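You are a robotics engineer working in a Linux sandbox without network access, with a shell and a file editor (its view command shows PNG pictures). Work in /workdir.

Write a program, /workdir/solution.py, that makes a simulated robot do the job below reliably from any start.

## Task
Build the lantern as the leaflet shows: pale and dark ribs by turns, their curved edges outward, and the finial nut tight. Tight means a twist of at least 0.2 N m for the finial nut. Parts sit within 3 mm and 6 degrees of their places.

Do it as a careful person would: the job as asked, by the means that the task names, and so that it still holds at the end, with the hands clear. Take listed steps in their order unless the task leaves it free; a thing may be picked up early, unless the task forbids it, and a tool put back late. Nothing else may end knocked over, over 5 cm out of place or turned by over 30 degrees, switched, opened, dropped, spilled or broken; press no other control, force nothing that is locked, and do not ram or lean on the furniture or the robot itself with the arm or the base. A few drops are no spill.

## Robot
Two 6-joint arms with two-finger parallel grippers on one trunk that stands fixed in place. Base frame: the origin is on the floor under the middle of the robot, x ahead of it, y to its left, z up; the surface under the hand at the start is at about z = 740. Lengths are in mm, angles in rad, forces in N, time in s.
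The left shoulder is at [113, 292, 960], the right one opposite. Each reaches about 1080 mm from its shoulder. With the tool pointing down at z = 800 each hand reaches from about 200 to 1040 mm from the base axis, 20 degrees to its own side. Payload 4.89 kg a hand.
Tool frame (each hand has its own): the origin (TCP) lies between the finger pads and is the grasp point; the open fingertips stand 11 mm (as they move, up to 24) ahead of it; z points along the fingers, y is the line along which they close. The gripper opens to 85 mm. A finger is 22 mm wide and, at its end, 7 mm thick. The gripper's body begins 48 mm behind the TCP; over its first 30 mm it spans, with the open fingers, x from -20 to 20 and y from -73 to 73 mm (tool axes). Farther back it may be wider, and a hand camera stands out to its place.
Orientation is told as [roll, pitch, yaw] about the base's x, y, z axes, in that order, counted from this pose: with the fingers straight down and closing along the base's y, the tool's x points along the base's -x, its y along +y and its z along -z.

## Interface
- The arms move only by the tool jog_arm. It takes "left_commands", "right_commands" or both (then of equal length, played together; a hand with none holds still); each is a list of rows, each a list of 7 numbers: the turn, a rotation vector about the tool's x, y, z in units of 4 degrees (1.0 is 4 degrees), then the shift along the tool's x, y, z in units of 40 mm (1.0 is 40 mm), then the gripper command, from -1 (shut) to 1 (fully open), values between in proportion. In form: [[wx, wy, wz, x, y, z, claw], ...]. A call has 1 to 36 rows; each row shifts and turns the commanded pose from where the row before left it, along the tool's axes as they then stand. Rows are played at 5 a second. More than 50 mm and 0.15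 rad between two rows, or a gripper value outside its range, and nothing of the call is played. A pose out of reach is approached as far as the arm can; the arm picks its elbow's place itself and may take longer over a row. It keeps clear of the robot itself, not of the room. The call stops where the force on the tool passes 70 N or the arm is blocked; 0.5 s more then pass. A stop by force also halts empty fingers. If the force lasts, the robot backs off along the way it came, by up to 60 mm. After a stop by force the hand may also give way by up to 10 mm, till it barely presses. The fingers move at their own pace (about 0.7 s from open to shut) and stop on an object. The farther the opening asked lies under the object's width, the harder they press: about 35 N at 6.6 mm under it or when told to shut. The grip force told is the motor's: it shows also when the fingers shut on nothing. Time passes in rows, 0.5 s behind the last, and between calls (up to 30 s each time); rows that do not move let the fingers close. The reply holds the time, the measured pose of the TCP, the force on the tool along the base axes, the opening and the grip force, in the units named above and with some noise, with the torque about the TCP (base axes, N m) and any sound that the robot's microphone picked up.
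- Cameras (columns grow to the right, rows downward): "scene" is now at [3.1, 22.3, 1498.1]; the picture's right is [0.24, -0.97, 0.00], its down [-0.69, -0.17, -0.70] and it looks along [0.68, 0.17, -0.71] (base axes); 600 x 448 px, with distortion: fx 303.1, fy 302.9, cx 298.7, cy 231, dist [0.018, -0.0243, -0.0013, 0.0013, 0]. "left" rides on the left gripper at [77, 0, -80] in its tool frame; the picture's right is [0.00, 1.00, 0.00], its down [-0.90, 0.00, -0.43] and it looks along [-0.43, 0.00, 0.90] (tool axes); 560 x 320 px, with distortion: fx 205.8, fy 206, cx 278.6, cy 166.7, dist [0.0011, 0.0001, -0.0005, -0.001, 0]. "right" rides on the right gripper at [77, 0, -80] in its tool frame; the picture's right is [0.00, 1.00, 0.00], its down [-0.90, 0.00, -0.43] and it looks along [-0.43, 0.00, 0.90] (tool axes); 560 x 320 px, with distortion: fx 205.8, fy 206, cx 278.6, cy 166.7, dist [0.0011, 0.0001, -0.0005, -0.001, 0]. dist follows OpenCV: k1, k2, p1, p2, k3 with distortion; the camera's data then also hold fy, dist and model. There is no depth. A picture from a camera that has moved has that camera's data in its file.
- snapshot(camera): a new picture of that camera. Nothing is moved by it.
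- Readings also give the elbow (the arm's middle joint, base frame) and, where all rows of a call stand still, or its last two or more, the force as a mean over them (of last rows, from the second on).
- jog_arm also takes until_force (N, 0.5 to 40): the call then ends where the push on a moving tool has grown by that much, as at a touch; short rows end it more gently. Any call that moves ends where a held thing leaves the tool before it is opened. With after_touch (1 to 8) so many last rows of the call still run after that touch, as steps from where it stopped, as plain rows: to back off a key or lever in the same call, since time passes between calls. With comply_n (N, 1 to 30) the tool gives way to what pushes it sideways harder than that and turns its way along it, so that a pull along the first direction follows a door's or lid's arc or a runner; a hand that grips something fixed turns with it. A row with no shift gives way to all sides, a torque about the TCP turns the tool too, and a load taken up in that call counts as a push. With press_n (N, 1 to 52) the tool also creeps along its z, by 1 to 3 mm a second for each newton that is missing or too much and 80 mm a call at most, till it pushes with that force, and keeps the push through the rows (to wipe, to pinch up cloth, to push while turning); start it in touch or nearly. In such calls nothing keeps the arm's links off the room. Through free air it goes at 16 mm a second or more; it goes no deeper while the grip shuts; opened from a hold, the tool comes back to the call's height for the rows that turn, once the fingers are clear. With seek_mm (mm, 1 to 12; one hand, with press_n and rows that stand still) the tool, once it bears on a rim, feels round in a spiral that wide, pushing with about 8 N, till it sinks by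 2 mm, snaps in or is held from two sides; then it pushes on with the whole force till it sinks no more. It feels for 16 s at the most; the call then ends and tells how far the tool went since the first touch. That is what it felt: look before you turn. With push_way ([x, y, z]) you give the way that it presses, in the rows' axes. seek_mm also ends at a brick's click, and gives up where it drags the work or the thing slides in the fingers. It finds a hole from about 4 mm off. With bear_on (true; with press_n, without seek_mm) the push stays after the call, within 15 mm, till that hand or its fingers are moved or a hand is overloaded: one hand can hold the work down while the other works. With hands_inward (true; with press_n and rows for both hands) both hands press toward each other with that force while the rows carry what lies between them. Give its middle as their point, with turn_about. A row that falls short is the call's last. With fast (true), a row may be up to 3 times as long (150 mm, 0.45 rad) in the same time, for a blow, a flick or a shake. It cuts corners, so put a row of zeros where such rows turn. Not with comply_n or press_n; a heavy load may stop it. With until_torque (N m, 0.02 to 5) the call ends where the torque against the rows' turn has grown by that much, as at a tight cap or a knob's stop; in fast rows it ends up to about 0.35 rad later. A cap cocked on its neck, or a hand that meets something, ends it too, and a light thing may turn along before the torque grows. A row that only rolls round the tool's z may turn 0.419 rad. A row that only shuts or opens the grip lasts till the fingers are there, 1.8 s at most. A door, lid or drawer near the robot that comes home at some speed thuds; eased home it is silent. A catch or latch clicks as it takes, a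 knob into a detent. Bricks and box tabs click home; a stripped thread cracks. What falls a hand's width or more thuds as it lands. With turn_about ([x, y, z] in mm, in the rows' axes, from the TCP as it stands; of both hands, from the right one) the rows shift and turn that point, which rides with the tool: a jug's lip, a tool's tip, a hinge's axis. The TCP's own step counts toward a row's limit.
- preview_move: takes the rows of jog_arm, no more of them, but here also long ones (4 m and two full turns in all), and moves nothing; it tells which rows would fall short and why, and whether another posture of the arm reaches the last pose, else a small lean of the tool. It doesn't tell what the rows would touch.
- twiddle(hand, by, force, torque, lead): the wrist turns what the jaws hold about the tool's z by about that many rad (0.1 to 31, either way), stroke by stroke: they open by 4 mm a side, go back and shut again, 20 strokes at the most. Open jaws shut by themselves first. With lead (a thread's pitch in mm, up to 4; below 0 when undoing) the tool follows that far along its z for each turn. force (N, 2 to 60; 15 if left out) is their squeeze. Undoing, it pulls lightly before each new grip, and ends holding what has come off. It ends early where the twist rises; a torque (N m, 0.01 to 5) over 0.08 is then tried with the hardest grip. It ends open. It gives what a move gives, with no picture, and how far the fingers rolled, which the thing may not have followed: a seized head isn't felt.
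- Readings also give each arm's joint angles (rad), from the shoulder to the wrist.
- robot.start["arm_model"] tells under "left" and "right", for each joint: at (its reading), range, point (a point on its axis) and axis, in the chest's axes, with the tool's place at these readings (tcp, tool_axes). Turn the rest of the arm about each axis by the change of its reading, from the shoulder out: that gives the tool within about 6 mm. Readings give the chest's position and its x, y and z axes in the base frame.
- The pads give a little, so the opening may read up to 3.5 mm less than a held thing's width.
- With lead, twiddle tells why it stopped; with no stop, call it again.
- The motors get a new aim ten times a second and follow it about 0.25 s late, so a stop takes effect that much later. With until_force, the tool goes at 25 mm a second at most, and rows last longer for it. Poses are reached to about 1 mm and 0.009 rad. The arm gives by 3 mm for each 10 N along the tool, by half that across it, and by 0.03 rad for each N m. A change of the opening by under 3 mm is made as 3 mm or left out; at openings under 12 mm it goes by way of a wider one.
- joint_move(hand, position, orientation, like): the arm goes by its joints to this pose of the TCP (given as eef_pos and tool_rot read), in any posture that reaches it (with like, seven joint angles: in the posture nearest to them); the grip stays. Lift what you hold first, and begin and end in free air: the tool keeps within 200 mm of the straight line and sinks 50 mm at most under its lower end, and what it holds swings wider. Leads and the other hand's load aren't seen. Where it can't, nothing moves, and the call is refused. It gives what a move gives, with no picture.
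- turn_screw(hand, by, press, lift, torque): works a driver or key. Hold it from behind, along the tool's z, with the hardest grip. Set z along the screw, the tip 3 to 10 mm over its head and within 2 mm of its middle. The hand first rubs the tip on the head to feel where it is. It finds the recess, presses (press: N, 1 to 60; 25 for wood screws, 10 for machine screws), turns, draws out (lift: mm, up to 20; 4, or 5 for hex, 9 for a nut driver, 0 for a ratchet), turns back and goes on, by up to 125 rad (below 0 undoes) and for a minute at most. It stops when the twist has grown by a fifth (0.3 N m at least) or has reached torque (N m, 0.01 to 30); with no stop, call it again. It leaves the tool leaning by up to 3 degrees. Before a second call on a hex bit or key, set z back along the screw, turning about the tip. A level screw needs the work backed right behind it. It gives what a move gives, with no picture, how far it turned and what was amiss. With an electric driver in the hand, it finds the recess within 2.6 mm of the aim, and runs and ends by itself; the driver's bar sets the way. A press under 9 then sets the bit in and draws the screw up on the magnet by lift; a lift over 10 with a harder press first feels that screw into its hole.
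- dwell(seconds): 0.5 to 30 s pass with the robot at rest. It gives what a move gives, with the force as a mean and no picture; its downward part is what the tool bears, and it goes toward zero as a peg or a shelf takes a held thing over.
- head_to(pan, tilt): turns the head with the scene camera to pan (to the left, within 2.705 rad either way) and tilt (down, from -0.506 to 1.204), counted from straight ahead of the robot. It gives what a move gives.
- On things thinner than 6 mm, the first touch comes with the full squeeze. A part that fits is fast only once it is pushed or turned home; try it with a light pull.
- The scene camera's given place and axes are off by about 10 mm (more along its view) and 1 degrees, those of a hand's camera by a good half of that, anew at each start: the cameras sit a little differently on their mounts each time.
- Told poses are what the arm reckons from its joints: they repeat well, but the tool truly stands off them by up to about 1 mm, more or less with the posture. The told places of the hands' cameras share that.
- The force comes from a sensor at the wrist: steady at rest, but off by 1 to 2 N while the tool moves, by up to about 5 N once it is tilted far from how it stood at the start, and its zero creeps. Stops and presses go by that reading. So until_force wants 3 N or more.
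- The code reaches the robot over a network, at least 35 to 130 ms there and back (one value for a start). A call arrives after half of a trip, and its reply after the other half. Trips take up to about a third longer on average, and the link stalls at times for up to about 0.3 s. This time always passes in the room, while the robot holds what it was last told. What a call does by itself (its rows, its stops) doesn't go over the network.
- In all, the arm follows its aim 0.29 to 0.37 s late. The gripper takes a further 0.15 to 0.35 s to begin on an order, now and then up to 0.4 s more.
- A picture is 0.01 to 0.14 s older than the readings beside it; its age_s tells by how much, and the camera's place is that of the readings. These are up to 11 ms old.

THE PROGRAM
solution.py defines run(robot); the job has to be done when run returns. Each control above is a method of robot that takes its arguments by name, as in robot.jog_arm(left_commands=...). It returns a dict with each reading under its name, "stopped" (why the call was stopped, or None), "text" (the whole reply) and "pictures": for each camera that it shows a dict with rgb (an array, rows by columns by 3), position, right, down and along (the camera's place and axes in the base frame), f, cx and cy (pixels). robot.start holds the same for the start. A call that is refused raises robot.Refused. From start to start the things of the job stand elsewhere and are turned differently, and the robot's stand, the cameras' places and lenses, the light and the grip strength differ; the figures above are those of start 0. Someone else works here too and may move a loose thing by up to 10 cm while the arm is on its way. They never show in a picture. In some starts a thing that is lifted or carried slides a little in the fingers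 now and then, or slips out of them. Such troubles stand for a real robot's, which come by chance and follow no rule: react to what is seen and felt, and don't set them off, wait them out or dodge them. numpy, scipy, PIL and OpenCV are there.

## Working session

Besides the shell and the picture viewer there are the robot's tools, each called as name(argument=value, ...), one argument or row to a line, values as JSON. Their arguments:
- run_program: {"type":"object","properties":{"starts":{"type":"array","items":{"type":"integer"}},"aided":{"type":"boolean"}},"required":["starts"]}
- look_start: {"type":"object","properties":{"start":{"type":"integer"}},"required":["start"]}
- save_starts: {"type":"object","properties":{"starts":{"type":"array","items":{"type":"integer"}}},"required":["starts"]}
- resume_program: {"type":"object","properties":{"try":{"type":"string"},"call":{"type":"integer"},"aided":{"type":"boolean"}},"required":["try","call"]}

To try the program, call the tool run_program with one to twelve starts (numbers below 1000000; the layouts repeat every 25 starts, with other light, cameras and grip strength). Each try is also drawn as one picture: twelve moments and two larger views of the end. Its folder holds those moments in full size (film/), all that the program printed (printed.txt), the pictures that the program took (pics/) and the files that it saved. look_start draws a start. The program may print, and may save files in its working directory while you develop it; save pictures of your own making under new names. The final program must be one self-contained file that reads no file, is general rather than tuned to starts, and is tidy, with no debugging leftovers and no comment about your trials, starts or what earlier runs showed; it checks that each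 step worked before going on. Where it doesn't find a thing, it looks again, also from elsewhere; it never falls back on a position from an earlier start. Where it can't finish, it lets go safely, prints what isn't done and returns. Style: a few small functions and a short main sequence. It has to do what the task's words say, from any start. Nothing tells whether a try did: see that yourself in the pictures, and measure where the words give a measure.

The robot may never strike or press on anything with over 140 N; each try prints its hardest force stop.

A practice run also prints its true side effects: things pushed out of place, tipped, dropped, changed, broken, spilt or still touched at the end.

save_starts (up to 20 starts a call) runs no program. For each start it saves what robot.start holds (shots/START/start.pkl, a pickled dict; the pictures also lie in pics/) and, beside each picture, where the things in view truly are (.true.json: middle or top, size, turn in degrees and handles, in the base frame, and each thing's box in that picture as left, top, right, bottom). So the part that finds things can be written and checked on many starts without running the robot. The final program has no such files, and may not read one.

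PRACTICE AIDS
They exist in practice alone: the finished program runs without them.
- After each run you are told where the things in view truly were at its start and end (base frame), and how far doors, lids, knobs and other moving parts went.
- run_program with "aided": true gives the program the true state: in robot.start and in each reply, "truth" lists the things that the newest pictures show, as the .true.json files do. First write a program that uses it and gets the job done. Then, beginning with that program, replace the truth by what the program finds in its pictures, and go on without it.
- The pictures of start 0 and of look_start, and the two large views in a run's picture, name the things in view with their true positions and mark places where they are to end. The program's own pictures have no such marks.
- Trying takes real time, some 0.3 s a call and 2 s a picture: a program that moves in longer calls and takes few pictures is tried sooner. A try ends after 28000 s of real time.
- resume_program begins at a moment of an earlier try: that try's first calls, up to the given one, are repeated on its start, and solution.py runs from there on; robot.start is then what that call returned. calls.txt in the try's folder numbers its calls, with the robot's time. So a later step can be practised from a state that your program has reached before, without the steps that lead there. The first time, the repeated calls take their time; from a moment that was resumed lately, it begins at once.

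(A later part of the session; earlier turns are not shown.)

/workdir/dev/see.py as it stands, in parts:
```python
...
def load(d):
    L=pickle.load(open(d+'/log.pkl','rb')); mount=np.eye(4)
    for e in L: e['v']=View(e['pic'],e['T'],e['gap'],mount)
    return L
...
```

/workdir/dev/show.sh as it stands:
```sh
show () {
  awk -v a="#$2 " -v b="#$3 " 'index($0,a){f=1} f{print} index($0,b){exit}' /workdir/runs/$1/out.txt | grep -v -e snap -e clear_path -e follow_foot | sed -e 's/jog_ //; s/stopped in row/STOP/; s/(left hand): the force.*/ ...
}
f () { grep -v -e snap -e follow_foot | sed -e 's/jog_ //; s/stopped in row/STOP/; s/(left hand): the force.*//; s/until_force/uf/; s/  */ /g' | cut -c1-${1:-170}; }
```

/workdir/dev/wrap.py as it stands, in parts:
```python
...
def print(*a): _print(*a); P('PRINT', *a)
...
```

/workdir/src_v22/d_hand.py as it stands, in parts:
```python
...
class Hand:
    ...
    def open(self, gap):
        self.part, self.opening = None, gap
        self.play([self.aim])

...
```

run_program(
  starts=[345,358,359,360,361,362,363,364,365,366,367,368],
  aided=true,
)

```text
start 345: the program ran to its end; ended at 986 s after 346 calls; force stops 0; side effects: none; picture: runs/024_start345/film.png
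truly, at the start (base frame, mm): battery puck middle [827.0, 525.0, 758.0], turned -98.0 degrees; lamp ring middle [531.0, 253.0, 753.0], turned 5.0 degrees; tube shade middle [922.0, 332.0, 799.0], turned -52.0 degrees; pale rib middle [879.0, 505.0, 813.0], turned 45.0 degrees; dark rib middle [549.0, 104.0, 813.0], turned -135.0 degrees; pale rib middle [584.0, 68.0, 813.0], turned -135.0 degrees; dark rib middle [915.0, 469.0, 813.0], turned 45.0 degrees; pale rib middle [985.0, 398.0, 813.0], turned 45.0 degrees; dark rib middle [514.0, 139.0, 813.0], turned -135.0 degrees; pale rib middle [620.0, 33.0, 813.0], turned -135.0 degrees; dark rib middle [950.0, 434.0, 813.0], turned 45.0 degrees; slotted crown middle [706.0, -9.0, 758.0], turned 49.0 degrees; lantern roof middle [975.0, 273.0, 758.0], turned 137.0 degrees; finial nut middle [583.0, 165.0, 762.0], turned -135.0 degrees; address label middle [525.0, -108.0, 815.0], turned -135.0 degrees; label feeder middle [559.0, -142.0, 777.0], turned -135.0 degrees
truly, at the end (base frame, mm): tube shade middle [727.0, 291.0, 825.0], turned -46.0 degrees; pale rib middle [727.0, 344.0, 823.0], turned 90.0 degrees; dark rib middle [690.0, 252.0, 823.0], turned -134.0 degrees; pale rib middle [728.0, 237.0, 823.0], turned -89.0 degrees; dark rib middle [766.0, 254.0, 823.0], turned -44.0 degrees; dark rib middle [689.0, 328.0, 823.0], turned 136.0 degrees; pale rib middle [674.0, 290.0, 823.0], turned -180.0 degrees; dark rib middle [765.0, 329.0, 823.0], turned 46.0 degrees; slotted crown middle [728.0, 291.0, 886.0], turned 91.0 degrees; lantern roof middle [727.0, 291.0, 907.0], turned -162.0 degrees; finial nut middle [728.0, 291.0, 930.0], turned 129.0 degrees; lantern foot middle [728.0, 291.0, 840.0],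 turned -134.0 degrees; lantern kit board middle [753.0, 265.0, 753.0], turned -135.0 degrees; address label middle [525.0, -108.0, 815.0], turned -135.0 degrees; label feeder middle [559.0, -142.0, 777.0], turned -135.0 degrees
The nut: it slipped out of the fingers.
The lantern is built and its nut is tight.
t 985.7 calls 345

start 358: the program ran to its end; ended at 936 s after 361 calls; force stops 0; side effects: none; picture: runs/024_start358/film.png
truly, at the start (base frame, mm): battery puck middle [883.0, 432.0, 758.0], turned 130.0 degrees; lamp ring middle [723.0, 517.0, 753.0], turned 134.0 degrees; tube shade middle [1093.0, 415.0, 789.0], turned -167.0 degrees; pale rib middle [879.0, 575.0, 813.0], turned 45.0 degrees; dark rib middle [549.0, 174.0, 813.0], turned -135.0 degrees; pale rib middle [584.0, 139.0, 813.0], turned -135.0 degrees; dark rib middle [915.0, 540.0, 813.0], turned 45.0 degrees; pale rib middle [985.0, 469.0, 813.0], turned 45.0 degrees; dark rib middle [514.0, 210.0, 813.0], turned -135.0 degrees; pale rib middle [620.0, 104.0, 813.0], turned -135.0 degrees; dark rib middle [950.0, 505.0, 813.0], turned 45.0 degrees; slotted crown middle [784.0, 163.0, 759.0], turned -47.0 degrees; lantern roof middle [921.0, 329.0, 761.0], turned 91.0 degrees; finial nut middle [606.0, 293.0, 762.0], turned -101.0 degrees; address label middle [525.0, -37.0, 815.0], turned -135.0 degrees; label feeder middle [559.0, -71.0, 777.0], turned -135.0 degrees
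truly, at the end (base frame, mm): tube shade middle [727.0, 361.0, 825.0], turned -176.0 degrees; pale rib middle [729.0, 414.0, 823.0], turned 88.0 degrees; dark rib middle [689.0, 324.0, 823.0], turned -137.0 degrees; pale rib middle [726.0, 307.0, 823.0], turned -92.0 degrees; dark rib middle [764.0, 322.0, 823.0], turned -46.0 degrees; dark rib middle [691.0, 399.0, 823.0], turned 133.0 degrees; pale rib middle [674.0, 362.0, 823.0], turned 178.0 degrees; slotted crown middle [728.0, 361.0, 886.0], turned -2.0 degrees; lantern roof middle [728.0, 361.0, 907.0], turned 86.0 degrees; finial nut middle [728.0, 360.0, 930.0], turned 153.0 degrees; lantern foot middle [728.0, 360.0, 840.0], turned -137.0 degrees; lantern kit board middle [753.0, 336.0, 753.0], turned -135.0 degrees
The nut: it slipped out of the fingers.
The nut: it slipped out of the fingers.
The lantern is built and its nut is tight.
t 935.5 calls 360

start 359: the program ran to its end; ended at 941 s after 468 calls; force stops 0; side effects: lan finial on the floor; picture: runs/024_start359/film.png
truly, at the start (base frame, mm): battery puck middle [881.0, 407.0, 758.0], turned -27.0 degrees; lamp ring middle [660.0, 164.0, 756.0], turned 102.0 degrees; tube shade middle [1045.0, 366.0, 799.0], turned 50.0 degrees; pale rib middle [879.0, 505.0, 813.0], turned 45.0 degrees; dark rib middle [549.0, 104.0, 813.0], turned -135.0 degrees; pale rib middle [584.0, 68.0, 813.0], turned -135.0 degrees; dark rib middle [915.0, 469.0, 813.0], turned 45.0 degrees; pale rib middle [985.0, 398.0, 813.0], turned 45.0 degrees; dark rib middle [514.0, 139.0, 813.0], turned -135.0 degrees; pale rib middle [620.0, 33.0, 813.0], turned -135.0 degrees; dark rib middle [950.0, 434.0, 813.0], turned 45.0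 degrees; slotted crown middle [779.0, 88.0, 760.0], turned -41.0 degrees; lantern roof middle [851.0, 247.0, 761.0], turned 113.0 degrees; finial nut middle [511.0, 216.0, 762.0], turned -99.0 degrees; address label middle [525.0, -108.0, 815.0], turned -135.0 degrees; label feeder middle [559.0, -142.0, 777.0], turned -135.0 degrees
truly, at the end (base frame, mm): tube shade middle [728.0, 289.0, 825.0], turned 65.0 degrees; dark rib middle [691.0, 252.0, 823.0], turned -135.0 degrees; pale rib middle [728.0, 236.0, 823.0], turned -90.0 degrees; dark rib middle [766.0, 252.0, 823.0], turned -45.0 degrees; dark rib middle [690.0, 328.0, 823.0], turned 135.0 degrees; pale rib middle [675.0, 290.0, 823.0], turned 180.0 degrees; slotted crown middle [728.0, 290.0, 886.0], turned 0.0 degrees; lantern roof middle [728.0, 290.0, 907.0], turned -26.0 degrees; dice pack middle [1103.0, 481.0, 749.0], turned -131.0 degrees; badge tin middle [1160.0, 424.0, 748.0], turned -145.0 degrees; lead plug middle [1202.0, 617.0, 747.0], turned -135.0 degrees; address label middle [525.0, -108.0, 815.0], turned -135.0 degrees; motor lead middle [1141.0, 729.0, 743.0]; label feeder middle [559.0, -142.0, 777.0], turned -135.0 degrees; lead plug middle [1253.0, 668.0, 747.0], turned -135.0 degrees
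The nut: it slipped out of the fingers.
The nut: it slipped out of the fingers.
The nut: there is no way to grip it.
The nut: there is no way to grip it.
The nut: there is no way to grip it.
The nut: there is no way to grip it.
The nut: there is no way to grip it.
The nut: there is no way to grip it.
The nut: there is no way to grip it.
The nut: there is no way to grip it.
The nut: there is no way to grip it.
The nut: there is no way to grip it.
The nut: there is no way to grip it.
The nut: there is no way to grip it.
The nut: there is no way to grip it.
The nut: there is no way to grip it.
Stopped: the nut doesn't get to its place. Not mounted: nut.
t 940.6 calls 467

start 360: the program ran to its end; ended at 944 s after 377 calls; force stops 0; side effects: none; picture: runs/024_start360/film.png
truly, at the start (base frame, mm): battery puck middle [715.0, 449.0, 754.0], turned 168.0 degrees; lamp ring middle [639.0, 185.0, 756.0], turned 145.0 degrees; tube shade middle [884.0, 320.0, 799.0], turned 90.0 degrees; pale rib middle [879.0, 505.0, 813.0], turned 45.0 degrees; dark rib middle [549.0, 104.0, 813.0], turned -135.0 degrees; pale rib middle [584.0, 68.0, 813.0], turned -135.0 degrees; dark rib middle [915.0, 469.0, 813.0], turned 45.0 degrees; pale rib middle [985.0, 398.0, 813.0], turned 45.0 degrees; dark rib middle [514.0, 139.0, 813.0], turned -135.0 degrees; pale rib middle [620.0, 33.0, 813.0], turned -135.0 degrees; dark rib middle [950.0, 434.0, 813.0], turned 45.0 degrees; slotted crown middle [767.0, 89.0, 760.0], turned -157.0 degrees; lantern roof middle [1019.0, 274.0, 751.0], turned -37.0 degrees; finial nut middle [555.0, 262.0, 762.0], turned -81.0 degrees; address label middle [525.0, -108.0, 815.0], turned -135.0 degrees; label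 feeder middle [559.0, -142.0, 777.0], turned -135.0 degrees
truly, at the end (base frame, mm): tube shade middle [728.0, 290.0, 825.0], turned 84.0 degrees; pale rib middle [729.0, 343.0, 823.0], turned 90.0 degrees; dark rib middle [691.0, 251.0, 823.0], turned -135.0 degrees; pale rib middle [729.0, 236.0, 823.0], turned -90.0 degrees; dark rib middle [767.0, 251.0, 823.0], turned -45.0 degrees; pale rib middle [782.0, 289.0, 823.0], turned 0.0 degrees; dark rib middle [691.0, 327.0, 823.0], turned 135.0 degrees; pale rib middle [675.0, 289.0, 823.0], turned -180.0 degrees; dark rib middle [767.0, 327.0, 823.0], turned 45.0 degrees; slotted crown middle [729.0, 289.0, 886.0], turned -135.0 degrees; lantern roof middle [728.0, 289.0, 907.0], turned -41.0 degrees; finial nut middle [729.0, 289.0, 930.0], turned -160.0 degrees; lantern foot middle [729.0, 289.0, 840.0], turned -135.0 degrees; lantern kit board middle [753.0, 265.0, 753.0], turned -135.0 degrees; address label middle [525.0, -108.0, 815.0], turned -135.0 degrees; label feeder middle [559.0, -142.0, 777.0], turned -135.0 degrees
The nut: it slipped out of the fingers.
The lantern is built and its nut is tight.
t 943.5 calls 376

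start 361: the program ran to its end; ended at 1034 s after 552 calls; force stops 0; side effects: lan finial on the floor; picture: runs/024_start361/film.png
truly, at the start (base frame, mm): battery puck middle [806.0, 529.0, 758.0], turned -115.0 degrees; lamp ring middle [486.0, 130.0, 756.0], turned 85.0 degrees; tube shade middle [919.0, 337.0, 799.0], turned -43.0 degrees; pale rib middle [879.0, 575.0, 813.0], turned 45.0 degrees; dark rib middle [549.0, 174.0, 813.0], turned -135.0 degrees; pale rib middle [584.0, 139.0, 813.0], turned -135.0 degrees; dark rib middle [915.0, 540.0, 813.0], turned 45.0 degrees; pale rib middle [985.0, 469.0, 813.0], turned 45.0 degrees; dark rib middle [514.0, 210.0, 813.0], turned -135.0 degrees; pale rib middle [620.0, 104.0, 813.0], turned -135.0 degrees; dark rib middle [950.0, 505.0, 813.0], turned 45.0 degrees; slotted crown middle [709.0, 204.0, 760.0], turned -135.0 degrees; lantern roof middle [876.0, 186.0, 751.0], turned -80.0 degrees; finial nut middle [479.0, 279.0, 754.0], turned 72.0 degrees; address label middle [525.0, -37.0, 815.0], turned -135.0 degrees; label feeder middle [559.0, -71.0, 777.0], turned -135.0 degrees
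truly, at the end (base frame, mm): tube shade middle [728.0, 360.0, 825.0], turned -35.0 degrees; dark rib middle [690.0, 323.0, 823.0], turned -135.0 degrees; pale rib middle [728.0, 307.0, 823.0], turned -90.0 degrees; dark rib middle [766.0, 323.0, 823.0], turned -45.0 degrees; dark rib middle [691.0, 398.0, 823.0], turned 135.0 degrees; pale rib middle [675.0, 361.0, 823.0], turned 180.0 degrees; slotted crown middle [729.0, 360.0, 886.0], turned -135.0 degrees; lantern roof middle [728.0, 360.0, 907.0], turned -74.0 degrees; finial nut middle [387.0, 331.0, 12.0], turned -56.0 degrees; badge tin middle [1160.0, 495.0, 748.0], turned -145.0 degrees; dice pack middle [1103.0, 552.0, 749.0], turned -131.0 degrees; lantern leaflet middle [1021.0, 88.0, 873.0], turned -135.0 degrees
The nut: the fingers met something on their way to it.
The nut: it slipped out of the fingers.
The nut: there is no way to grip it.
The nut: there is no way to grip it.
The nut: there is no way to grip it.
The nut: there is no way to grip it.
The nut: there is no way to grip it.
The nut: there is no way to grip it.
The nut: there is no way to grip it.
The nut: there is no way to grip it.
The nut: there is no way to grip it.
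The nut: there is no way to grip it.
The nut: there is no way to grip it.
The nut: there is no way to grip it.
The nut: there is no way to grip it.
The nut: there is no way to grip it.
Stopped: the nut doesn't get to its place. Not mounted: nut.
t 1034.1 calls 551

start 362: the program ran to its end; ended at 947 s after 348 calls; force stops 0; side effects: none; picture: runs/024_start362/film.png
truly, at the start (base frame, mm): battery puck middle [986.0, 494.0, 758.0], turned 92.0 degrees; lamp ring middle [835.0, 343.0, 756.0], turned -43.0 degrees; tube shade middle [797.0, 47.0, 789.0], turned -140.0 degrees; pale rib middle [879.0, 505.0, 813.0], turned 45.0 degrees; dark rib middle [549.0, 104.0, 813.0], turned -135.0 degrees; pale rib middle [584.0, 68.0, 813.0], turned -135.0 degrees; dark rib middle [915.0, 469.0, 813.0], turned 45.0 degrees; pale rib middle [985.0, 398.0, 813.0], turned 45.0 degrees; dark rib middle [514.0, 139.0, 813.0], turned -135.0 degrees; pale rib middle [620.0, 33.0, 813.0], turned -135.0 degrees; dark rib middle [950.0, 434.0, 813.0], turned 45.0 degrees; slotted crown middle [709.0, 133.0, 760.0], turned -135.0 degrees; lantern roof middle [926.0, 310.0, 761.0], turned 28.0 degrees; finial nut middle [598.0, 239.0, 762.0], turned -17.0 degrees; address label middle [525.0, -108.0, 815.0], turned -135.0 degrees; label feeder middle [559.0, -142.0, 777.0], turned -135.0 degrees
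truly, at the end (base frame, mm): tube shade middle [728.0, 290.0, 825.0], turned -122.0 degrees; pale rib middle [728.0, 344.0, 823.0], turned 89.0 degrees; dark rib middle [690.0, 253.0, 823.0], turned -136.0 degrees; pale rib middle [728.0, 237.0, 823.0], turned -91.0 degrees; dark rib middle [766.0, 252.0, 823.0], turned -45.0 degrees; pale rib middle [782.0, 290.0, 823.0], turned -1.0 degrees; dark rib middle [690.0, 329.0, 823.0], turned 134.0 degrees; pale rib middle [674.0, 291.0, 823.0], turned 179.0 degrees; slotted crown middle [728.0, 290.0, 886.0], turned -136.0 degrees; lantern roof middle [728.0, 291.0, 907.0], turned 26.0 degrees; finial nut middle [728.0, 291.0, 930.0], turned -93.0 degrees; lantern foot middle [728.0, 291.0, 840.0], turned -135.0 degrees; lantern kit board middle [753.0, 265.0, 753.0], turned -135.0 degrees; address label middle [525.0, -108.0, 815.0], turned -135.0 degrees; label feeder middle [559.0, -142.0, 777.0], turned -135.0 degrees
The nut: it slipped out of the fingers.
The lantern is built and its nut is tight.
t 947.4 calls 347

start 363: the program ran to its end; ended at 979 s after 377 calls; force stops 0; side effects: none; picture: runs/024_start363/film.png
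truly, at the start (base frame, mm): battery puck middle [663.0, 395.0, 755.0], turned -180.0 degrees; lamp ring middle [468.0, 124.0, 752.0], turned -22.0 degrees; tube shade middle [1041.0, 373.0, 799.0], turned 145.0 degrees; pale rib middle [915.0, 540.0, 813.0], turned 45.0 degrees; dark rib middle [584.0, 139.0, 813.0], turned -135.0 degrees; pale rib middle [620.0, 104.0, 813.0], turned -135.0 degrees; dark rib middle [950.0, 505.0, 813.0], turned 45.0 degrees; pale rib middle [1021.0, 434.0, 813.0], turned 45.0 degrees; dark rib middle [549.0, 174.0, 813.0], turned -135.0 degrees; pale rib middle [655.0, 68.0, 813.0], turned -135.0 degrees; dark rib middle [985.0, 469.0, 813.0], turned 45.0 degrees; slotted crown middle [713.0, -12.0, 757.0], turned 52.0 degrees; lantern roof middle [948.0, 217.0, 751.0], turned 24.0 degrees; finial nut middle [588.0, 292.0, 762.0], turned 48.0 degrees; address label middle [561.0, -73.0, 815.0], turned -135.0 degrees; label feeder middle [595.0, -107.0, 777.0], turned -135.0 degrees
truly, at the end (base frame, mm): tube shade middle [762.0, 325.0, 825.0], turned 163.0 degrees; pale rib middle [763.0, 378.0, 823.0], turned 90.0 degrees; dark rib middle [725.0, 287.0, 823.0], turned -134.0 degrees; pale rib middle [763.0, 271.0, 823.0], turned -90.0 degrees; dark rib middle [801.0, 287.0, 823.0], turned -45.0 degrees; dark rib middle [725.0, 362.0, 823.0], turned 135.0 degrees; pale rib middle [710.0, 324.0, 823.0], turned -179.0 degrees; dark rib middle [801.0, 363.0, 823.0], turned 46.0 degrees; slotted crown middle [763.0, 325.0, 886.0], turned 90.0 degrees; lantern roof middle [763.0, 325.0, 907.0], turned 83.0 degrees; finial nut middle [763.0, 325.0, 930.0], turned 160.0 degrees; lantern foot middle [763.0, 325.0, 840.0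], turned -135.0 degrees; lantern kit board middle [788.0, 301.0, 753.0], turned -135.0 degrees
The nut: it slipped out of the fingers.
The nut: the fingers didn't shut on it.
The lantern is built and its nut is tight.
t 978.6 calls 376

start 364: the program ran to its end; ended at 1108 s after 451 calls; force stops 0; side effects: none; picture: runs/024_start364/film.png
truly, at the start (base frame, mm): battery puck middle [758.0, 619.0, 757.0], turned 61.0 degrees; lamp ring middle [815.0, 471.0, 756.0], turned -153.0 degrees; tube shade middle [927.0, 348.0, 795.0], turned 167.0 degrees; pale rib middle [844.0, 611.0, 813.0], turned 45.0 degrees; dark rib middle [514.0, 210.0, 813.0], turned -135.0 degrees; pale rib middle [549.0, 174.0, 813.0], turned -135.0 degrees; dark rib middle [879.0, 575.0, 813.0], turned 45.0 degrees; pale rib middle [950.0, 505.0, 813.0], turned 45.0 degrees; dark rib middle [478.0, 245.0, 813.0], turned -135.0 degrees; pale rib middle [584.0, 139.0, 813.0], turned -135.0 degrees; dark rib middle [915.0, 540.0, 813.0], turned 45.0 degrees; slotted crown middle [673.0, 239.0, 760.0], turned -135.0 degrees; lantern roof middle [855.0, 255.0, 751.0], turned -165.0 degrees; finial nut middle [556.0, 320.0, 762.0], turned 105.0 degrees; address label middle [490.0, -2.0, 815.0], turned -135.0 degrees; label feeder middle [524.0, -36.0, 777.0], turned -135.0 degrees
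truly, at the end (base frame, mm): tube shade middle [691.0, 396.0, 825.0], turned -138.0 degrees; pale rib middle [692.0, 450.0, 823.0], turned 90.0 degrees; dark rib middle [655.0, 359.0, 823.0], turned -135.0 degrees; pale rib middle [693.0, 343.0, 823.0], turned -90.0 degrees; dark rib middle [730.0, 359.0, 823.0], turned -45.0 degrees; dark rib middle [654.0, 434.0, 823.0], turned 136.0 degrees; pale rib middle [639.0, 396.0, 823.0], turned -180.0 degrees; dark rib middle [730.0, 435.0, 823.0], turned 46.0 degrees; slotted crown middle [692.0, 397.0, 886.0], turned -135.0 degrees; lantern roof middle [692.0, 397.0, 907.0], turned -154.0 degrees; finial nut middle [693.0, 397.0, 930.0], turned -3.0 degrees; lantern foot middle [693.0, 397.0, 840.0], turned -134.0 degrees; lantern kit board middle [718.0, 371.0, 753.0], turned -135.0 degrees
The nut: it slipped out of the fingers.
The lantern is built and its nut is tight.
t 1107.5 calls 450

start 365: the program ran to its end; ended at 959 s after 383 calls; force stops 0; side effects: none; picture: runs/024_start365/film.png
truly, at the start (base frame, mm): battery puck middle [825.0, 457.0, 758.0], turned -80.0 degrees; lamp ring middle [638.0, 157.0, 756.0], turned -57.0 degrees; tube shade middle [992.0, 227.0, 789.0], turned 72.0 degrees; pale rib middle [879.0, 505.0, 813.0], turned 45.0 degrees; dark rib middle [549.0, 104.0, 813.0], turned -135.0 degrees; pale rib middle [584.0, 68.0, 813.0], turned -135.0 degrees; dark rib middle [915.0, 469.0, 813.0], turned 45.0 degrees; pale rib middle [985.0, 398.0, 813.0], turned 45.0 degrees; dark rib middle [514.0, 139.0, 813.0], turned -135.0 degrees; pale rib middle [620.0, 33.0, 813.0], turned -135.0 degrees; dark rib middle [950.0, 434.0, 813.0], turned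 45.0 degrees; slotted crown middle [747.0, 71.0, 760.0], turned 148.0 degrees; lantern roof middle [861.0, 238.0, 761.0], turned 101.0 degrees; finial nut middle [550.0, 221.0, 762.0], turned -144.0 degrees; address label middle [525.0, -108.0, 815.0], turned -135.0 degrees; label feeder middle [559.0, -142.0, 777.0], turned -135.0 degrees
truly, at the end (base frame, mm): tube shade middle [727.0, 290.0, 825.0], turned 69.0 degrees; pale rib middle [728.0, 343.0, 823.0], turned 90.0 degrees; dark rib middle [690.0, 252.0, 823.0], turned -135.0 degrees; pale rib middle [728.0, 236.0, 823.0], turned -90.0 degrees; dark rib middle [766.0, 252.0, 823.0], turned -45.0 degrees; dark rib middle [690.0, 328.0, 823.0], turned 135.0 degrees; pale rib middle [675.0, 290.0, 823.0], turned 180.0 degrees; dark rib middle [766.0, 327.0, 823.0], turned 45.0 degrees; slotted crown middle [728.0, 290.0, 886.0], turned 180.0 degrees; lantern roof middle [728.0, 290.0, 907.0], turned 58.0 degrees; finial nut middle [728.0, 290.0, 930.0], turned 171.0 degrees; lantern foot middle [728.0, 290.0, 840.0], turned -135.0 degrees; lantern kit board middle [753.0, 265.0, 753.0], turned -135.0 degrees; address label middle [525.0, -108.0, 815.0], turned -135.0 degrees; label feeder middle [559.0, -142.0, 777.0], turned -135.0 degrees
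The nut: it slipped out of the fingers.
The lantern is built and its nut is tight.
t 958.9 calls 382

start 366: the program ran to its end; ended at 1007 s after 376 calls; force stops 0; side effects: none; picture: runs/024_start366/film.png
truly, at the start (base frame, mm): battery puck middle [689.0, 420.0, 755.0], turned -53.0 degrees; lamp ring middle [667.0, 179.0, 756.0], turned -163.0 degrees; tube shade middle [996.0, 253.0, 789.0], turned 95.0 degrees; pale rib middle [879.0, 505.0, 813.0], turned 45.0 degrees; dark rib middle [549.0, 104.0, 813.0], turned -135.0 degrees; pale rib middle [584.0, 68.0, 813.0], turned -135.0 degrees; dark rib middle [915.0, 469.0, 813.0], turned 45.0 degrees; pale rib middle [985.0, 398.0, 813.0], turned 45.0 degrees; dark rib middle [514.0, 139.0, 813.0], turned -135.0 degrees; pale rib middle [620.0, 33.0, 813.0], turned -135.0 degrees; dark rib middle [950.0, 434.0, 813.0], turned 45.0 degrees; slotted crown middle [778.0, 99.0, 760.0], turned -103.0 degrees; lantern roof middle [875.0, 235.0, 761.0], turned -28.0 degrees; finial nut middle [573.0, 156.0, 762.0], turned -120.0 degrees; address label middle [525.0, -108.0, 815.0], turned -135.0 degrees; label feeder middle [559.0, -142.0, 777.0], turned -135.0 degrees
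truly, at the end (base frame, mm): tube shade middle [728.0, 289.0, 825.0], turned 93.0 degrees; pale rib middle [729.0, 344.0, 823.0], turned 90.0 degrees; dark rib middle [692.0, 252.0, 823.0], turned -135.0 degrees; pale rib middle [729.0, 237.0, 823.0], turned -89.0 degrees; dark rib middle [767.0, 253.0, 823.0], turned -45.0 degrees; pale rib middle [783.0, 291.0, 823.0], turned 0.0 degrees; dark rib middle [691.0, 328.0, 823.0], turned 135.0 degrees; pale rib middle [676.0, 290.0, 823.0], turned -179.0 degrees; dark rib middle [767.0, 328.0, 823.0], turned 46.0 degrees; slotted crown middle [729.0, 290.0, 886.0], turned -90.0 degrees; lantern roof middle [729.0, 291.0, 907.0], turned -68.0 degrees; finial nut middle [729.0, 290.0, 930.0], turned 29.0 degrees; lantern foot middle [729.0, 290.0, 840.0], turned -135.0 degrees; lantern kit board middle [753.0, 265.0, 753.0], turned -135.0 degrees; address label middle [525.0, -108.0, 815.0], turned -135.0 degrees; label feeder middle [559.0, -142.0, 777.0], turned -135.0 degrees
The nut: the fingers didn't shut on it.
The nut: it slipped out of the fingers.
The lantern is built and its nut is tight.
t 1007.0 calls 375

start 367: the program ran to its end; ended at 1150 s after 448 calls; force stops 0; side effects: none; picture: runs/024_start367/film.png
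truly, at the start (base frame, mm): battery puck middle [793.0, 477.0, 758.0], turned 95.0 degrees; lamp ring middle [716.0, 430.0, 755.0], turned 129.0 degrees; tube shade middle [904.0, 322.0, 799.0], turned -123.0 degrees; pale rib middle [879.0, 505.0, 813.0], turned 45.0 degrees; dark rib middle [549.0, 104.0, 813.0], turned -135.0 degrees; pale rib middle [584.0, 68.0, 813.0], turned -135.0 degrees; dark rib middle [915.0, 469.0, 813.0], turned 45.0 degrees; pale rib middle [985.0, 398.0, 813.0], turned 45.0 degrees; dark rib middle [514.0, 139.0, 813.0], turned -135.0 degrees; pale rib middle [620.0, 33.0, 813.0], turned -135.0 degrees; dark rib middle [950.0, 434.0, 813.0], turned 45.0 degrees; slotted crown middle [709.0, 133.0, 760.0], turned -135.0 degrees; lantern roof middle [923.0, 206.0, 757.0], turned 124.0 degrees; finial nut middle [592.0, 231.0, 762.0], turned 100.0 degrees; address label middle [525.0, -108.0, 815.0], turned -135.0 degrees; label feeder middle [559.0, -142.0, 777.0], turned -135.0 degrees
truly, at the end (base frame, mm): tube shade middle [728.0, 288.0, 825.0], turned -112.0 degrees; pale rib middle [717.0, 341.0, 823.0], turned 102.0 degrees; dark rib middle [699.0, 244.0, 823.0], turned -123.0 degrees; pale rib middle [739.0, 237.0, 823.0], turned -78.0 degrees; dark rib middle [772.0, 260.0, 823.0], turned -33.0 degrees; dark rib middle [683.0, 318.0, 823.0], turned 147.0 degrees; pale rib middle [675.0, 278.0, 823.0], turned -168.0 degrees; slotted crown middle [728.0, 289.0, 886.0], turned -123.0 degrees; lantern roof middle [728.0, 289.0, 907.0], turned 172.0 degrees; finial nut middle [728.0, 289.0, 930.0], turned -43.0 degrees; lantern foot middle [728.0, 289.0, 840.0], turned -123.0 degrees; lantern kit board middle [753.0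, 265.0, 753.0], turned -135.0 degrees; address label middle [525.0, -108.0, 815.0], turned -135.0 degrees; label feeder middle [559.0, -142.0, 777.0], turned -135.0 degrees
The shade: it isn't where it was seen.
The shade: it slipped out of the fingers.
The dark rib: it slipped out of the fingers.
The dark rib: the fingers didn't shut on it.
The nut: it slipped out of the fingers.
The lantern is built and its nut is tight.
t 1149.8 calls 447

start 368: the program ran to its end; ended at 965 s after 354 calls; force stops 0; side effects: none; picture: runs/024_start368/film.png
truly, at the start (base frame, mm): battery puck middle [812.0, 367.0, 758.0], turned 144.0 degrees; lamp ring middle [520.0, -2.0, 752.0], turned -175.0 degrees; tube shade middle [1090.0, 372.0, 795.0], turned -1.0 degrees; pale rib middle [879.0, 505.0, 813.0], turned 45.0 degrees; dark rib middle [549.0, 104.0, 813.0], turned -135.0 degrees; pale rib middle [584.0, 68.0, 813.0], turned -135.0 degrees; dark rib middle [915.0, 469.0, 813.0], turned 45.0 degrees; pale rib middle [985.0, 398.0, 813.0], turned 45.0 degrees; dark rib middle [514.0, 139.0, 813.0], turned -135.0 degrees; pale rib middle [620.0, 33.0, 813.0], turned -135.0 degrees; dark rib middle [950.0, 434.0, 813.0], turned 45.0 degrees; slotted crown middle [762.0, 59.0, 758.0], turned 111.0 degrees; lantern roof middle [882.0, 156.0, 756.0], turned -94.0 degrees; finial nut middle [595.0, 235.0, 762.0], turned 132.0 degrees; address label middle [525.0, -108.0, 815.0], turned -135.0 degrees; label feeder middle [559.0, -142.0, 777.0], turned -135.0 degrees
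truly, at the end (base frame, mm): tube shade middle [728.0, 291.0, 825.0], turned -11.0 degrees; pale rib middle [728.0, 344.0, 823.0], turned 91.0 degrees; dark rib middle [692.0, 252.0, 823.0], turned -134.0 degrees; pale rib middle [730.0, 237.0, 823.0], turned -89.0 degrees; dark rib middle [767.0, 253.0, 823.0], turned -45.0 degrees; pale rib middle [782.0, 291.0, 823.0], turned 1.0 degrees; dark rib middle [691.0, 328.0, 823.0], turned 136.0 degrees; pale rib middle [676.0, 290.0, 823.0], turned -179.0 degrees; dark rib middle [766.0, 329.0, 823.0], turned 45.0 degrees; slotted crown middle [729.0, 290.0, 886.0], turned 136.0 degrees; lantern roof middle [729.0, 290.0, 907.0], turned -47.0 degrees; finial nut middle [729.0, 290.0, 930.0], turned 101.0 degrees; lantern foot middle [729.0, 290.0, 840.0], turned -134.0 degrees; lantern kit board middle [753.0, 265.0, 753.0], turned -135.0 degrees; address label middle [525.0, -108.0, 815.0], turned -135.0 degrees; label feeder middle [559.0, -142.0, 777.0], turned -135.0 degrees
The nut: it slipped out of the fingers.
The lantern is built and its nut is tight.
t 964.5 calls 353
```

```bash
cd /workdir && . dev/show.sh && for r in 358 359 363; do echo == $r; awk '/INJECT drop/{f=1} f' runs/024_start$r/out.txt | f 150 | grep -v -e clear_path | head -48 | grep -v -e '^ #.* l [0-9]* \[' ; done
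```

```text
== 358
 INJECT drop at row 10 of 23
PRINT The nut: it slipped out of the fingers.
recover nut
 #305 t=673 l 5 {'uf': 15} [ 667.7 331. 1067.1] F [ 0.7 0.2 -0.1] gap 14.0 
find nut
 recognise (0.0s) nut 0.08 [667.9 330.9 882.5] tilt 0.1 x -44 ERR [ 15.9 6.9 132.5] true tilt 0 yaw -145.0
 seek_out (0.1s) nut 0.72 [652.1 324.8 750.4] tilt 6.5 x -6 ERR [-0.8 -0.3 0.3] true tilt 0 yaw -145.0
 recognise (0.0s) nut 0.67 [651.1 324.5 748. ] tilt 0.0 x -24 ERR [-0.9 0.5 -2. ] true tilt 0 yaw -145.0
 recognise (0.1s) nut 0.71 [651.1 323.8 748.5] tilt 0.0 x -37 ERR [-0.9 -0.2 -1.5] true tilt 0 yaw -145.0
 look_closer (0.4s) nut [651.1 323.8 748.5] tilt 0.0 x 0 ERR [-0.9 -0.2 -1.5] true tilt 0 yaw -145.0
 plan_seating (0.2s) None
 plan_seating (0.5s) lean 0 width 27 open 47 at [651.1 323.8 778.4] tilt 180.0 x 180
 plan_regrip (3.5s) lean 25 width 27 open 47 at [645.4 320.5 776.8] tilt 155.0 x -150
take nut
 shift_of (0.0s) nut 1.2 edges 0.57 ERR [-0.9 -0.2 -1.5] true tilt 0 yaw -145.0
 #321 t=704 l 8 {'uf': 8} [644.9 320.9 776.9] F [-0.6 0.8 1.1] gap 46.8 
 #323 t=709 l 4 {'uf': 20} [645. 321. 821.8] F [-0.4 0.8 -0.4] gap 26.8 
put
 look_in_hand (0.0s) [549.7 292.6 774.9] tilt 0.4 x -45 ERR [-0.3 0.5 -2.1] true tilt 0 yaw 171.0
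lower
 #326 t=714 l 6 {'uf': 6} [543.2 294.1 780.3] F [0.2 1. 0.1] gap 26.8 
 #328 t=716 l 2 {'uf': 6} [543.8 293.1 776.8] F [0.3 0.8 0.8] gap 26.8 STOP 2 
 #330 t=720 l 4 {'uf': 15} [517.9 299.8 830.8] F [0. 0.6 0.5] gap 40.9 
find nut
 recognise (0.0s) nut 0.73 [550.4 291.5 748.1] tilt 0.0 x -45 ERR [ 0.4 0.5 -1.9] true tilt 0 yaw 171.0
 recognise (0.1s) nut 0.74 [550. 291.4 748.5] tilt 0.0 x -49 ERR [ 0. 0.4 -1.5] true tilt 0 yaw 171.0
 look_closer (0.4s) nut [550. 291.4 748.5] tilt 0.0 x 0 ERR [ 0. 0.4 -1.5] true tilt 0 yaw 171.0
 plan_seating (0.5s) lean 0 width 27 open 47 at [550. 291.4 778.4] tilt 180.0 x 180
take nut
== 359
 INJECT drop at row 0 of 3
PRINT The nut: it slipped out of the fingers.
recover nut
 #293 t=621 l 4 {'uf': 15} [549.3 220.1 860.6] F [-0.2 -0.6 0.2] gap 14.0 
find nut
 recognise (0.2s) nut 0.75 [504.2 213.9 766.7] tilt 117.7 x 101 ERR [ 0.6 -1.1 -0.9] true tilt 0 yaw -89.0
 recognise (0.1s) nut 0.76 [513.6 215.9 772.1] tilt 177.6 x 80 ERR [ 0. -0.9 -1.9] true tilt 0 yaw -89.0
 look_closer (0.4s) nut [514. 216.1 748.1] tilt 0.0 x 0 ERR [ 0. -0.9 -1.9] true tilt 0 yaw -89.0
 plan_seating (0.0s) None
 plan_seating (0.5s) lean 0 width 27 open 47 at [514. 216.1 778. ] tilt 180.0 x 165
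 plan_regrip (0.6s) lean 0 width 27 open 47 at [514. 216.1 774. ] tilt 180.0 x 165
take nut
 shift_of (0.0s) nut 0.6 edges 0.62 ERR [ 0. -0.9 -1.9] true tilt 0 yaw -89.0
 #305 t=644 l 8 {'uf': 8} [514.1 216.6 773.4] F [-0.3 -1. 1.4] gap 46.8 
 #307 t=649 l 4 {'uf': 20} [514.1 216.7 817.8] F [-0.2 -1.4 -0.1] gap 0.0 STOP 4 (left hand): the held thing left the tool; the commanded pose is now 
PRINT The nut: it slipped out of the fingers.
recover nut
 #309 t=653 l 5 {'uf': 15} [514.1 216.9 878. ] F [-0.4 -1.3 0.6] gap 14.0 
find nut
 recognise (0.0s) nut 0.06 [514.1 216.6 750.5] tilt 0.2 x -0 ERR [232.1 -27.4 748.5] true tilt 90 yaw 8.0
 seek_out (0.5s) nut 0.52 [672.5 301.2 871.9] tilt 51.4 x 101 ERR [399.3 60.4 865.4] true tilt 90 yaw 8.0
 recognise (0.0s) nut 0.05 [672.5 301.2 871.9] tilt 51.4 x 101 ERR [399.3 60.4 865.4] true tilt 90 yaw 8.0
 shift_of (0.0s) nut inf edges 0.11 ERR [399.3 60.4 865.4] true tilt 90 yaw 8.0
 seek_out (1.7s) nut 0.57 [1143.8 424.1 764. ] tilt 132.7 x 161 ERR [869.3 184.6 741.9] true tilt 90 yaw 8.0
 recognise (0.2s) nut 0.47 [1140.8 433.7 752.2] tilt 0.1 x 97 ERR [858.8 189.7 750.2] true tilt 90 yaw 8.0
== 363
 INJECT drop at row 1 of 4
PRINT The nut: it slipped out of the fingers.
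recover nut
 #284 t=630 l 4 {'uf': 15} [585.7 255.3 861.4] F [-1.2 0.4 -0.3] gap 13.9 
find nut
 recognise (0.0s) nut 0.03 [586.1 255.2 751.2] tilt 0.1 x 1 ERR [-5.9 26.2 1.2] true tilt 180 yaw -39.0
 seek_out (0.5s) nut 0.54 [593. 229.5 751.8] tilt 2.9 x -2 ERR [0.6 0.1 1.8] true tilt 180 yaw -39.0
 recognise (0.2s) nut 0.60 [592. 229.2 751.2] tilt 0.0 x -13 ERR [0. 0.2 1.2] true tilt 180 yaw -39.0
 recognise (0.4s) nut 0.55 [592.2 228.9 751.8] tilt 0.0 x 6 ERR [ 0.2 -0.1 1.8] true tilt 180 yaw -39.0
 look_closer (0.7s) nut [592.2 228.9 775.8] tilt 180.0 x 180 ERR [ 0.2 -0.1 1.8] true tilt 180 yaw -39.0
 plan_seating (0.0s) None
 plan_seating (0.5s) lean 0 width 27 open 47 at [592.2 228.9 745.9] tilt 0.0 x 0
 plan_regrip (2.0s) lean 130 width 27 open 47 at [601. 220. 777.6] tilt 130.0 x 135
take nut
 shift_of (0.0s) nut 0.3 edges 0.74 ERR [ 0.2 -0.1 1.8] true tilt 180 yaw -39.0
 #300 t=661 l 8 {'uf': 8} [600.1 220.2 777.7] F [-1.3 -0.7 1.7] gap 46.7 
 #302 t=665 l 4 {'uf': 20} [599.9 220.3 822.9] F [-1.3 -1.7 1.1] gap 26.7 
put
 look_in_hand (0.0s) [577.4 264.3 789. ] tilt 89.8 x -135 ERR [-1.1 1.8 1. ] true tilt 90 yaw 47.0
lower
 #305 t=672 l 6 {'uf': 6} [575.2 265.2 777.5] F [-0.2 -0.4 0.4] gap 26.7 
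 #307 t=674 l 2 {'uf': 6} [577.2 265.6 775.5] F [-0.7 -0.5 1.5] gap 26.7 STOP 2 
 #309 t=678 l 5 {'uf': 15} [549.1 292.4 820.8] F [-0.7 0.3 1.2] gap 40.9 
find nut
 recognise (0.0s) nut 0.73 [581.2 263.8 763.8] tilt 90.0 x -139 ERR [ 0.1 -0.2 -0.2] true tilt 90 yaw 45.0
 recognise (0.1s) nut 0.71 [580.4 263.3 764.1] tilt 90.0 x -133 ERR [0.2 0.1 0.1] true tilt 90 yaw 45.0
 look_closer (0.5s) nut [581.2 264. 765.4] tilt 96.0 x 132 ERR [0.2 0.1 0.1] true tilt 90 yaw 45.0
 plan_seating (0.0s) None
 plan_seating (0.5s) lean 0 width 27 open 47 at [601.1 241.9 762.2] tilt 84.0 x -48
 plan_regrip (0.6s) lean 50 width 27 open 47 at [599.4 243.7 778.3] tilt 134.0 x 132
```

```bash
cd /workdir && . dev/show.sh && grep -n -e PRINT -e follow_foot -e '^mount' runs/024_start367/out.txt | cut -c1-120 | awk '{k=$0; sub(/^[0-9]*: */,"",k); sub(/\(.*s\)/,"",k); if(k!=p) print; p=k}' | head -50
```

```text
50:mount puck
58:  follow_foot (0.1s) [728.3 289.9 775.1] tilt 0.0 x -135 board [728.3 289.9]
91:mount ring
99:  follow_foot (0.1s) [728.1 289.9 775.1] tilt 0.0 x -135 board [728.3 289.9]
131:  follow_foot (0.1s) [728.2 289.9 775.1] tilt 0.0 x -135 board [728.3 289.9]
133:mount shade
141:  follow_foot (0.0s) [728.5 290.  775.1] tilt 0.0 x -135 board [728.3 289.9]
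150:PRINT The shade: it isn't where it was seen.
163:  follow_foot (0.0s) [728.7 290.  775.1] tilt 0.0 x -135 board [728.3 289.9]
172:  follow_foot (0.1s) [728.6 290.1 775.1] tilt 0.0 x -135 board [728.3 289.9]
195:PRINT The shade: it slipped out of the fingers.
206:  follow_foot (0.1s) [728.5 290.1 775.1] tilt 0.0 x -135 board [728.3 289.9]
245:  follow_foot (0.1s) [728.5 290.  775.1] tilt 0.0 x -135 board [728.3 289.9]
247:mount pale rib
280:  follow_foot (0.1s) [728.7 290.4 775.1] tilt 0.0 x -136 board [728.3 289.9]
282:mount pale rib
311:  follow_foot (0.1s) [728.9 290.6 775.1] tilt 0.0 x -137 board [728.3 289.9]
313:mount pale rib
342:  follow_foot (0.1s) [728.8 290.9 775.1] tilt 0.0 x -137 board [728.3 289.9]
344:mount pale rib
377:  follow_foot (0.1s) [728.9 290.4 775.1] tilt 0.0 x -136 board [728.3 289.9]
379:mount dark rib
409:  follow_foot (0.1s) [728.9 290.2 775.1] tilt 0.0 x -136 board [728.3 289.9]
411:mount dark rib
426:PRINT The dark rib: it slipped out of the fingers.
437:  follow_foot (0.1s) [729.1 289.9 775.1] tilt 0.0 x -136 board [728.3 289.9]
467:PRINT The dark rib: the fingers didn't shut on it.
478:  follow_foot (0.1s) [729.2 289.8 775.1] tilt 0.0 x -137 board [728.3 289.9]
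564:  follow_foot (0.1s) [729.2 289.7 775.1] tilt 0.0 x -137 board [728.3 289.9]
566:mount dark rib
599:  follow_foot (0.1s) [729.2 289.5 775.1] tilt 0.0 x -137 board [728.3 289.9]
601:mount dark rib
630:  follow_foot (0.1s) [729.2 289.5 775.1] tilt 0.0 x -137 board [728.3 289.9]
632:mount crown
640:  follow_foot (0.0s) [729.2 289.5 775.1] tilt 0.0 x -137 board [728.3 289.9]
672:mount roof
680:  follow_foot (0.1s) [729.2 289.5 775.1] tilt 0.0 x -137 board [728.3 289.9]
712:mount nut
720:  follow_foot (0.1s) [729.1 289.5 775.1] tilt 0.0 x -137 board [728.3 289.9]
736:PRINT The nut: it slipped out of the fingers.
747:  follow_foot (0.0s) [729.1 289.5 775.1] tilt 0.0 x -137 board [728.3 289.9]
833:PRINT The lantern is built and its nut is tight.
```

```bash
cd /workdir && . dev/show.sh && echo 358; show 024_start358 338 350 170 | head -24; echo 367; tail -32 runs/024_start367/out.txt | f 190
```

```text
358
 recognise (0.1s) nut 0.74 [550. 291.4 748.5] tilt 0.0 x -49 ERR [ 0. 0.4 -1.5] true tilt 0 yaw 171.0
 look_closer (0.4s) nut [550. 291.4 748.5] tilt 0.0 x 0 ERR [ 0. 0.4 -1.5] true tilt 0 yaw 171.0
 plan_seating (0.5s) lean 0 width 27 open 47 at [550. 291.4 778.4] tilt 180.0 x 180
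take nut
 #339 t=739 l 27 [548.5 292.2 838.6] F [ 0.4 0.1 -0.1] gap 40.9 
 #340 t=740 l 1 [548.6 292.1 838.6] F [ 0.6 -0.2 0.2] gap 47.5 
 shift_of (0.0s) nut 0.3 edges 0.68 ERR [ 0. 0.4 -1.5] true tilt 0 yaw 171.0
 #342 t=744 l 8 {'uf': 8} [549.1 292. 778.7] F [0.4 0. 0. ] gap 47.5 
 #343 t=745 l 1 [549. 291.9 778.7] F [-0.1 0. 0.2] gap 26.5 
 #344 t=748 l 4 {'uf': 20} [548.7 292.2 823.5] F [-0.1 0.2 -0.6] gap 26.5 
put
 #345 t=752 l 14 [724.4 361. 985.7] F [ 0.3 0.1 -0.7] gap 26.5 
 look_in_hand (0.0s) [724.3 360.9 954.9] tilt 0.1 x 1 ERR [-1.7 -0. -1.1] true tilt 0 yaw 172.0
lower
 #347 t=754 l 6 {'uf': 6} [726.4 361.6 963.1] F [ 0.3 0.2 -0.7] gap 26.5 
 #348 t=754 l 1 [726.4 360.1 962.7] F [ 0.6 0. -0.7] gap 26.5 
 #349 t=755 l 1 [727.5 360.7 962.6] F [ 0.7 0.3 -0.4] gap 26.5 
 #350 t=757 l 4 {'uf': 6} [726.5 360.3 955.2] F [-1.5 -0.3 -0.7] gap 26.5 STOP 4 
367
 #428 t=951 l 1 [550.6 219.8 839.4] F [0.7 0.1 0.3] gap 47.7 hardest press of base, trunk or arm so far: 35 N
 shift_of (0.0s) nut 0.1 edges 0.68 ERR [-0.4 0.5 -0.9] true tilt 0 yaw 138.0
 #430 t=954 l 8 {'uf': 8} [550.6 219.5 779.2] F [0.4 0.2 0.2] gap 47.7 hardest press of base, trunk or arm so far: 35 N
 #431 t=956 l 1 [550.6 219.5 779.3] F [ 0.5 0.4 -0.1] gap 26.8 hardest press of base, trunk or arm so far: 35 N
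 #432 t=959 l 4 {'uf': 20} [550.5 219.4 824.5] F [ 0.5 0.8 -1.5] gap 26.8 hardest press of base, trunk or arm so far: 35 N
put
 clear_path (0.4s) [ 551. 221. 1010.] [ 729. 289. 1010.] [729. 289. 985.]
 #433 t=962 l 14 [729.8 288.2 985. ] F [ 0.7 0.5 -0.7] gap 26.8 hardest press of base, trunk or arm so far: 35 N
 look_in_hand (0.0s) [729.3 288.3 955.2] tilt 0.2 x -2 ERR [-0.7 0.2 -0.8] true tilt 0 yaw 136.0
lower
 #435 t=965 l 6 {'uf': 6} [730.3 288.2 961.8] F [ 0.3 0.3 -1. ] gap 26.8 hardest press of base, trunk or arm so far: 35 N
 #436 t=965 l 1 [730.1 289.5 961.3] F [ 0.1 0.2 -1. ] gap 26.8 hardest press of base, trunk or arm so far: 35 N
 #437 t=967 l 3 {'uf': 6} [728.6 289. 955.9] F [-2.4 -0.3 -1.9] gap 26.8 hardest press of base, trunk or arm so far: 35 N|STOP 3 
tighten
 #438 t=1031 twid l 0 {'by': 31} [726.9 288.9 955.4] F [ 0.3 0.6 -0.4] gap 40.9 hardest press of base, trunk or arm so far: 35 N|fingers rolled: 18.326|strokes: 7
 #439 t=1094 twid l 0 {'by': 31} [727.7 288.7 952.4] F [-0.1 0.2 -0.4] gap 40.9 hardest press of base, trunk or arm so far: 35 N|fingers rolled: 15.708|strokes: 6
 #440 t=1140 twid l 0 {'by': 31} [728. 289. 950.7] F [ 0.1 -0.1 -0.2] gap 40.9 hardest press of base, trunk or arm so far: 35 N|fingers rolled: 6.702|strokes: 5|stopped: the twist at the wri
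 #441 t=1141 l 1 [728. 289. 950.7] F [ 0. -0.3 -0.2] gap 40.9 hardest press of base, trunk or arm so far: 35 N
 #442 t=1144 l 4 {'uf': 15} [ 729.1 288.6 1011.1] F [-0.4 0.2 -0.7] gap 40.9 hardest press of base, trunk or arm so far: 35 N
find nut
 clear_path (0.0s) [ 717. 293. 1095.]
 #443 t=1145 l 4 [ 717.1 292.3 1095.8] F [-0.3 0.7 -0.6] gap 40.9 hardest press of base, trunk or arm so far: 35 N
 clear_path (0.0s) [ 614. 259. 1059.]
 #445 t=1148 l 10 [ 614.1 259.1 1058.8] F [ 0.4 1.4 -0.6] gap 40.9 hardest press of base, trunk or arm so far: 35 N
 recognise (0.1s) nut 0.68 [728.6 288.9 915.6] tilt 0.1 x -4 ERR [ 0.6 -0.1 -2.4] true tilt 0 yaw -43.0
PRINT The lantern is built and its nut is tight.
 #447 t=1150 l 3 [ 613.9 259. 1100.2] F [ 0.6 0.7 -1.2] gap 40.9 hardest press of base, trunk or arm so far: 35 N
```

```bash
cd /workdir && . dev/show.sh && show 024_start358 350 360 200 | head -12; grep -n "hardest press" runs/024_start367/out.txt | head -1 | cut -c1-200; grep -l "hardest press" runs/024_*/out.txt; cd dev; cat > y1.py <<'EOF'
import pickle,sys
st,calls,ex=pickle.load(open('/workdir/runs/%s/log.pkl'%sys.argv[1],'rb'))
last=None
for i,(n,k,q) in enumerate(calls):
    if isinstance(q,dict):
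        for t in q.get('truth') or []:
            if 'foot' in t['name']:
                v=(round(t['yaw']),)
                if v!=last: print(i+1,t['centre'],t['yaw'],t['tilt']); last=v
EOF
python3 y1.py 024_start367
```

```text
 #350 t=757 l 4 {'uf': 6} [726.5 360.3 955.2] F [-1.5 -0.3 -0.7] gap 26.5 STOP 4 
tighten
 #351 t=823 twid l 0 {'by': 31} [727.1 359.9 952.2] F [0.3 0.1 0.2] gap 40.9 fingers rolled: 18.326|strokes: 7
 #352 t=888 twid l 0 {'by': 31} [727.7 360.3 949.2] F [ 0.3 0.2 -0.1] gap 40.9 fingers rolled: 15.708|strokes: 6
 #353 t=925 twid l 0 {'by': 31} [727.8 360.3 947.8] F [0.2 0.3 0.2] gap 40.0 fingers rolled: 4.014|strokes: 4|stopped: the twist at the wrist rose to the torque asked for
 #354 t=926 l 1 [727.8 360.3 947.8] F [0.4 0.2 0.3] gap 40.0 
 #355 t=929 l 4 {'uf': 15} [ 727.5 360.4 1007.7] F [ 0.6 0.3 -0.5] gap 40.0 
find nut
 #356 t=931 l 4 [ 716.6 354.1 1094.7] F [0. 0.5 0.1] gap 40.0 
 #358 t=934 l 10 [ 608.1 360. 1058.2] F [-0.2 0.8 1.5] gap 40.0 
 recognise (0.1s) nut 0.73 [727.2 360.4 916.5] tilt 0.0 x -134 ERR [-0.8 0.4 -1.5] true tilt 0 yaw 153.0
PRINT The lantern is built and its nut is tight.
465:    #245 t=540 jog_ l 8 {'until_force': 8} [870.1 236.9 788.5] F [ 0.5 -0.2 -0.5] gap 54.0 the left forearm leant on something, up to 35 N|hardest press of base, trunk or arm so far: 35 N
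runs/024_start367/out.txt
1 [728.0, 290.0, 840.0] -135.0 0
139 [729.0, 291.0, 840.0] -136.0 0
194 [729.0, 289.0, 840.0] -137.0 0
410 [728.0, 289.0, 840.0] -123.0 0
```

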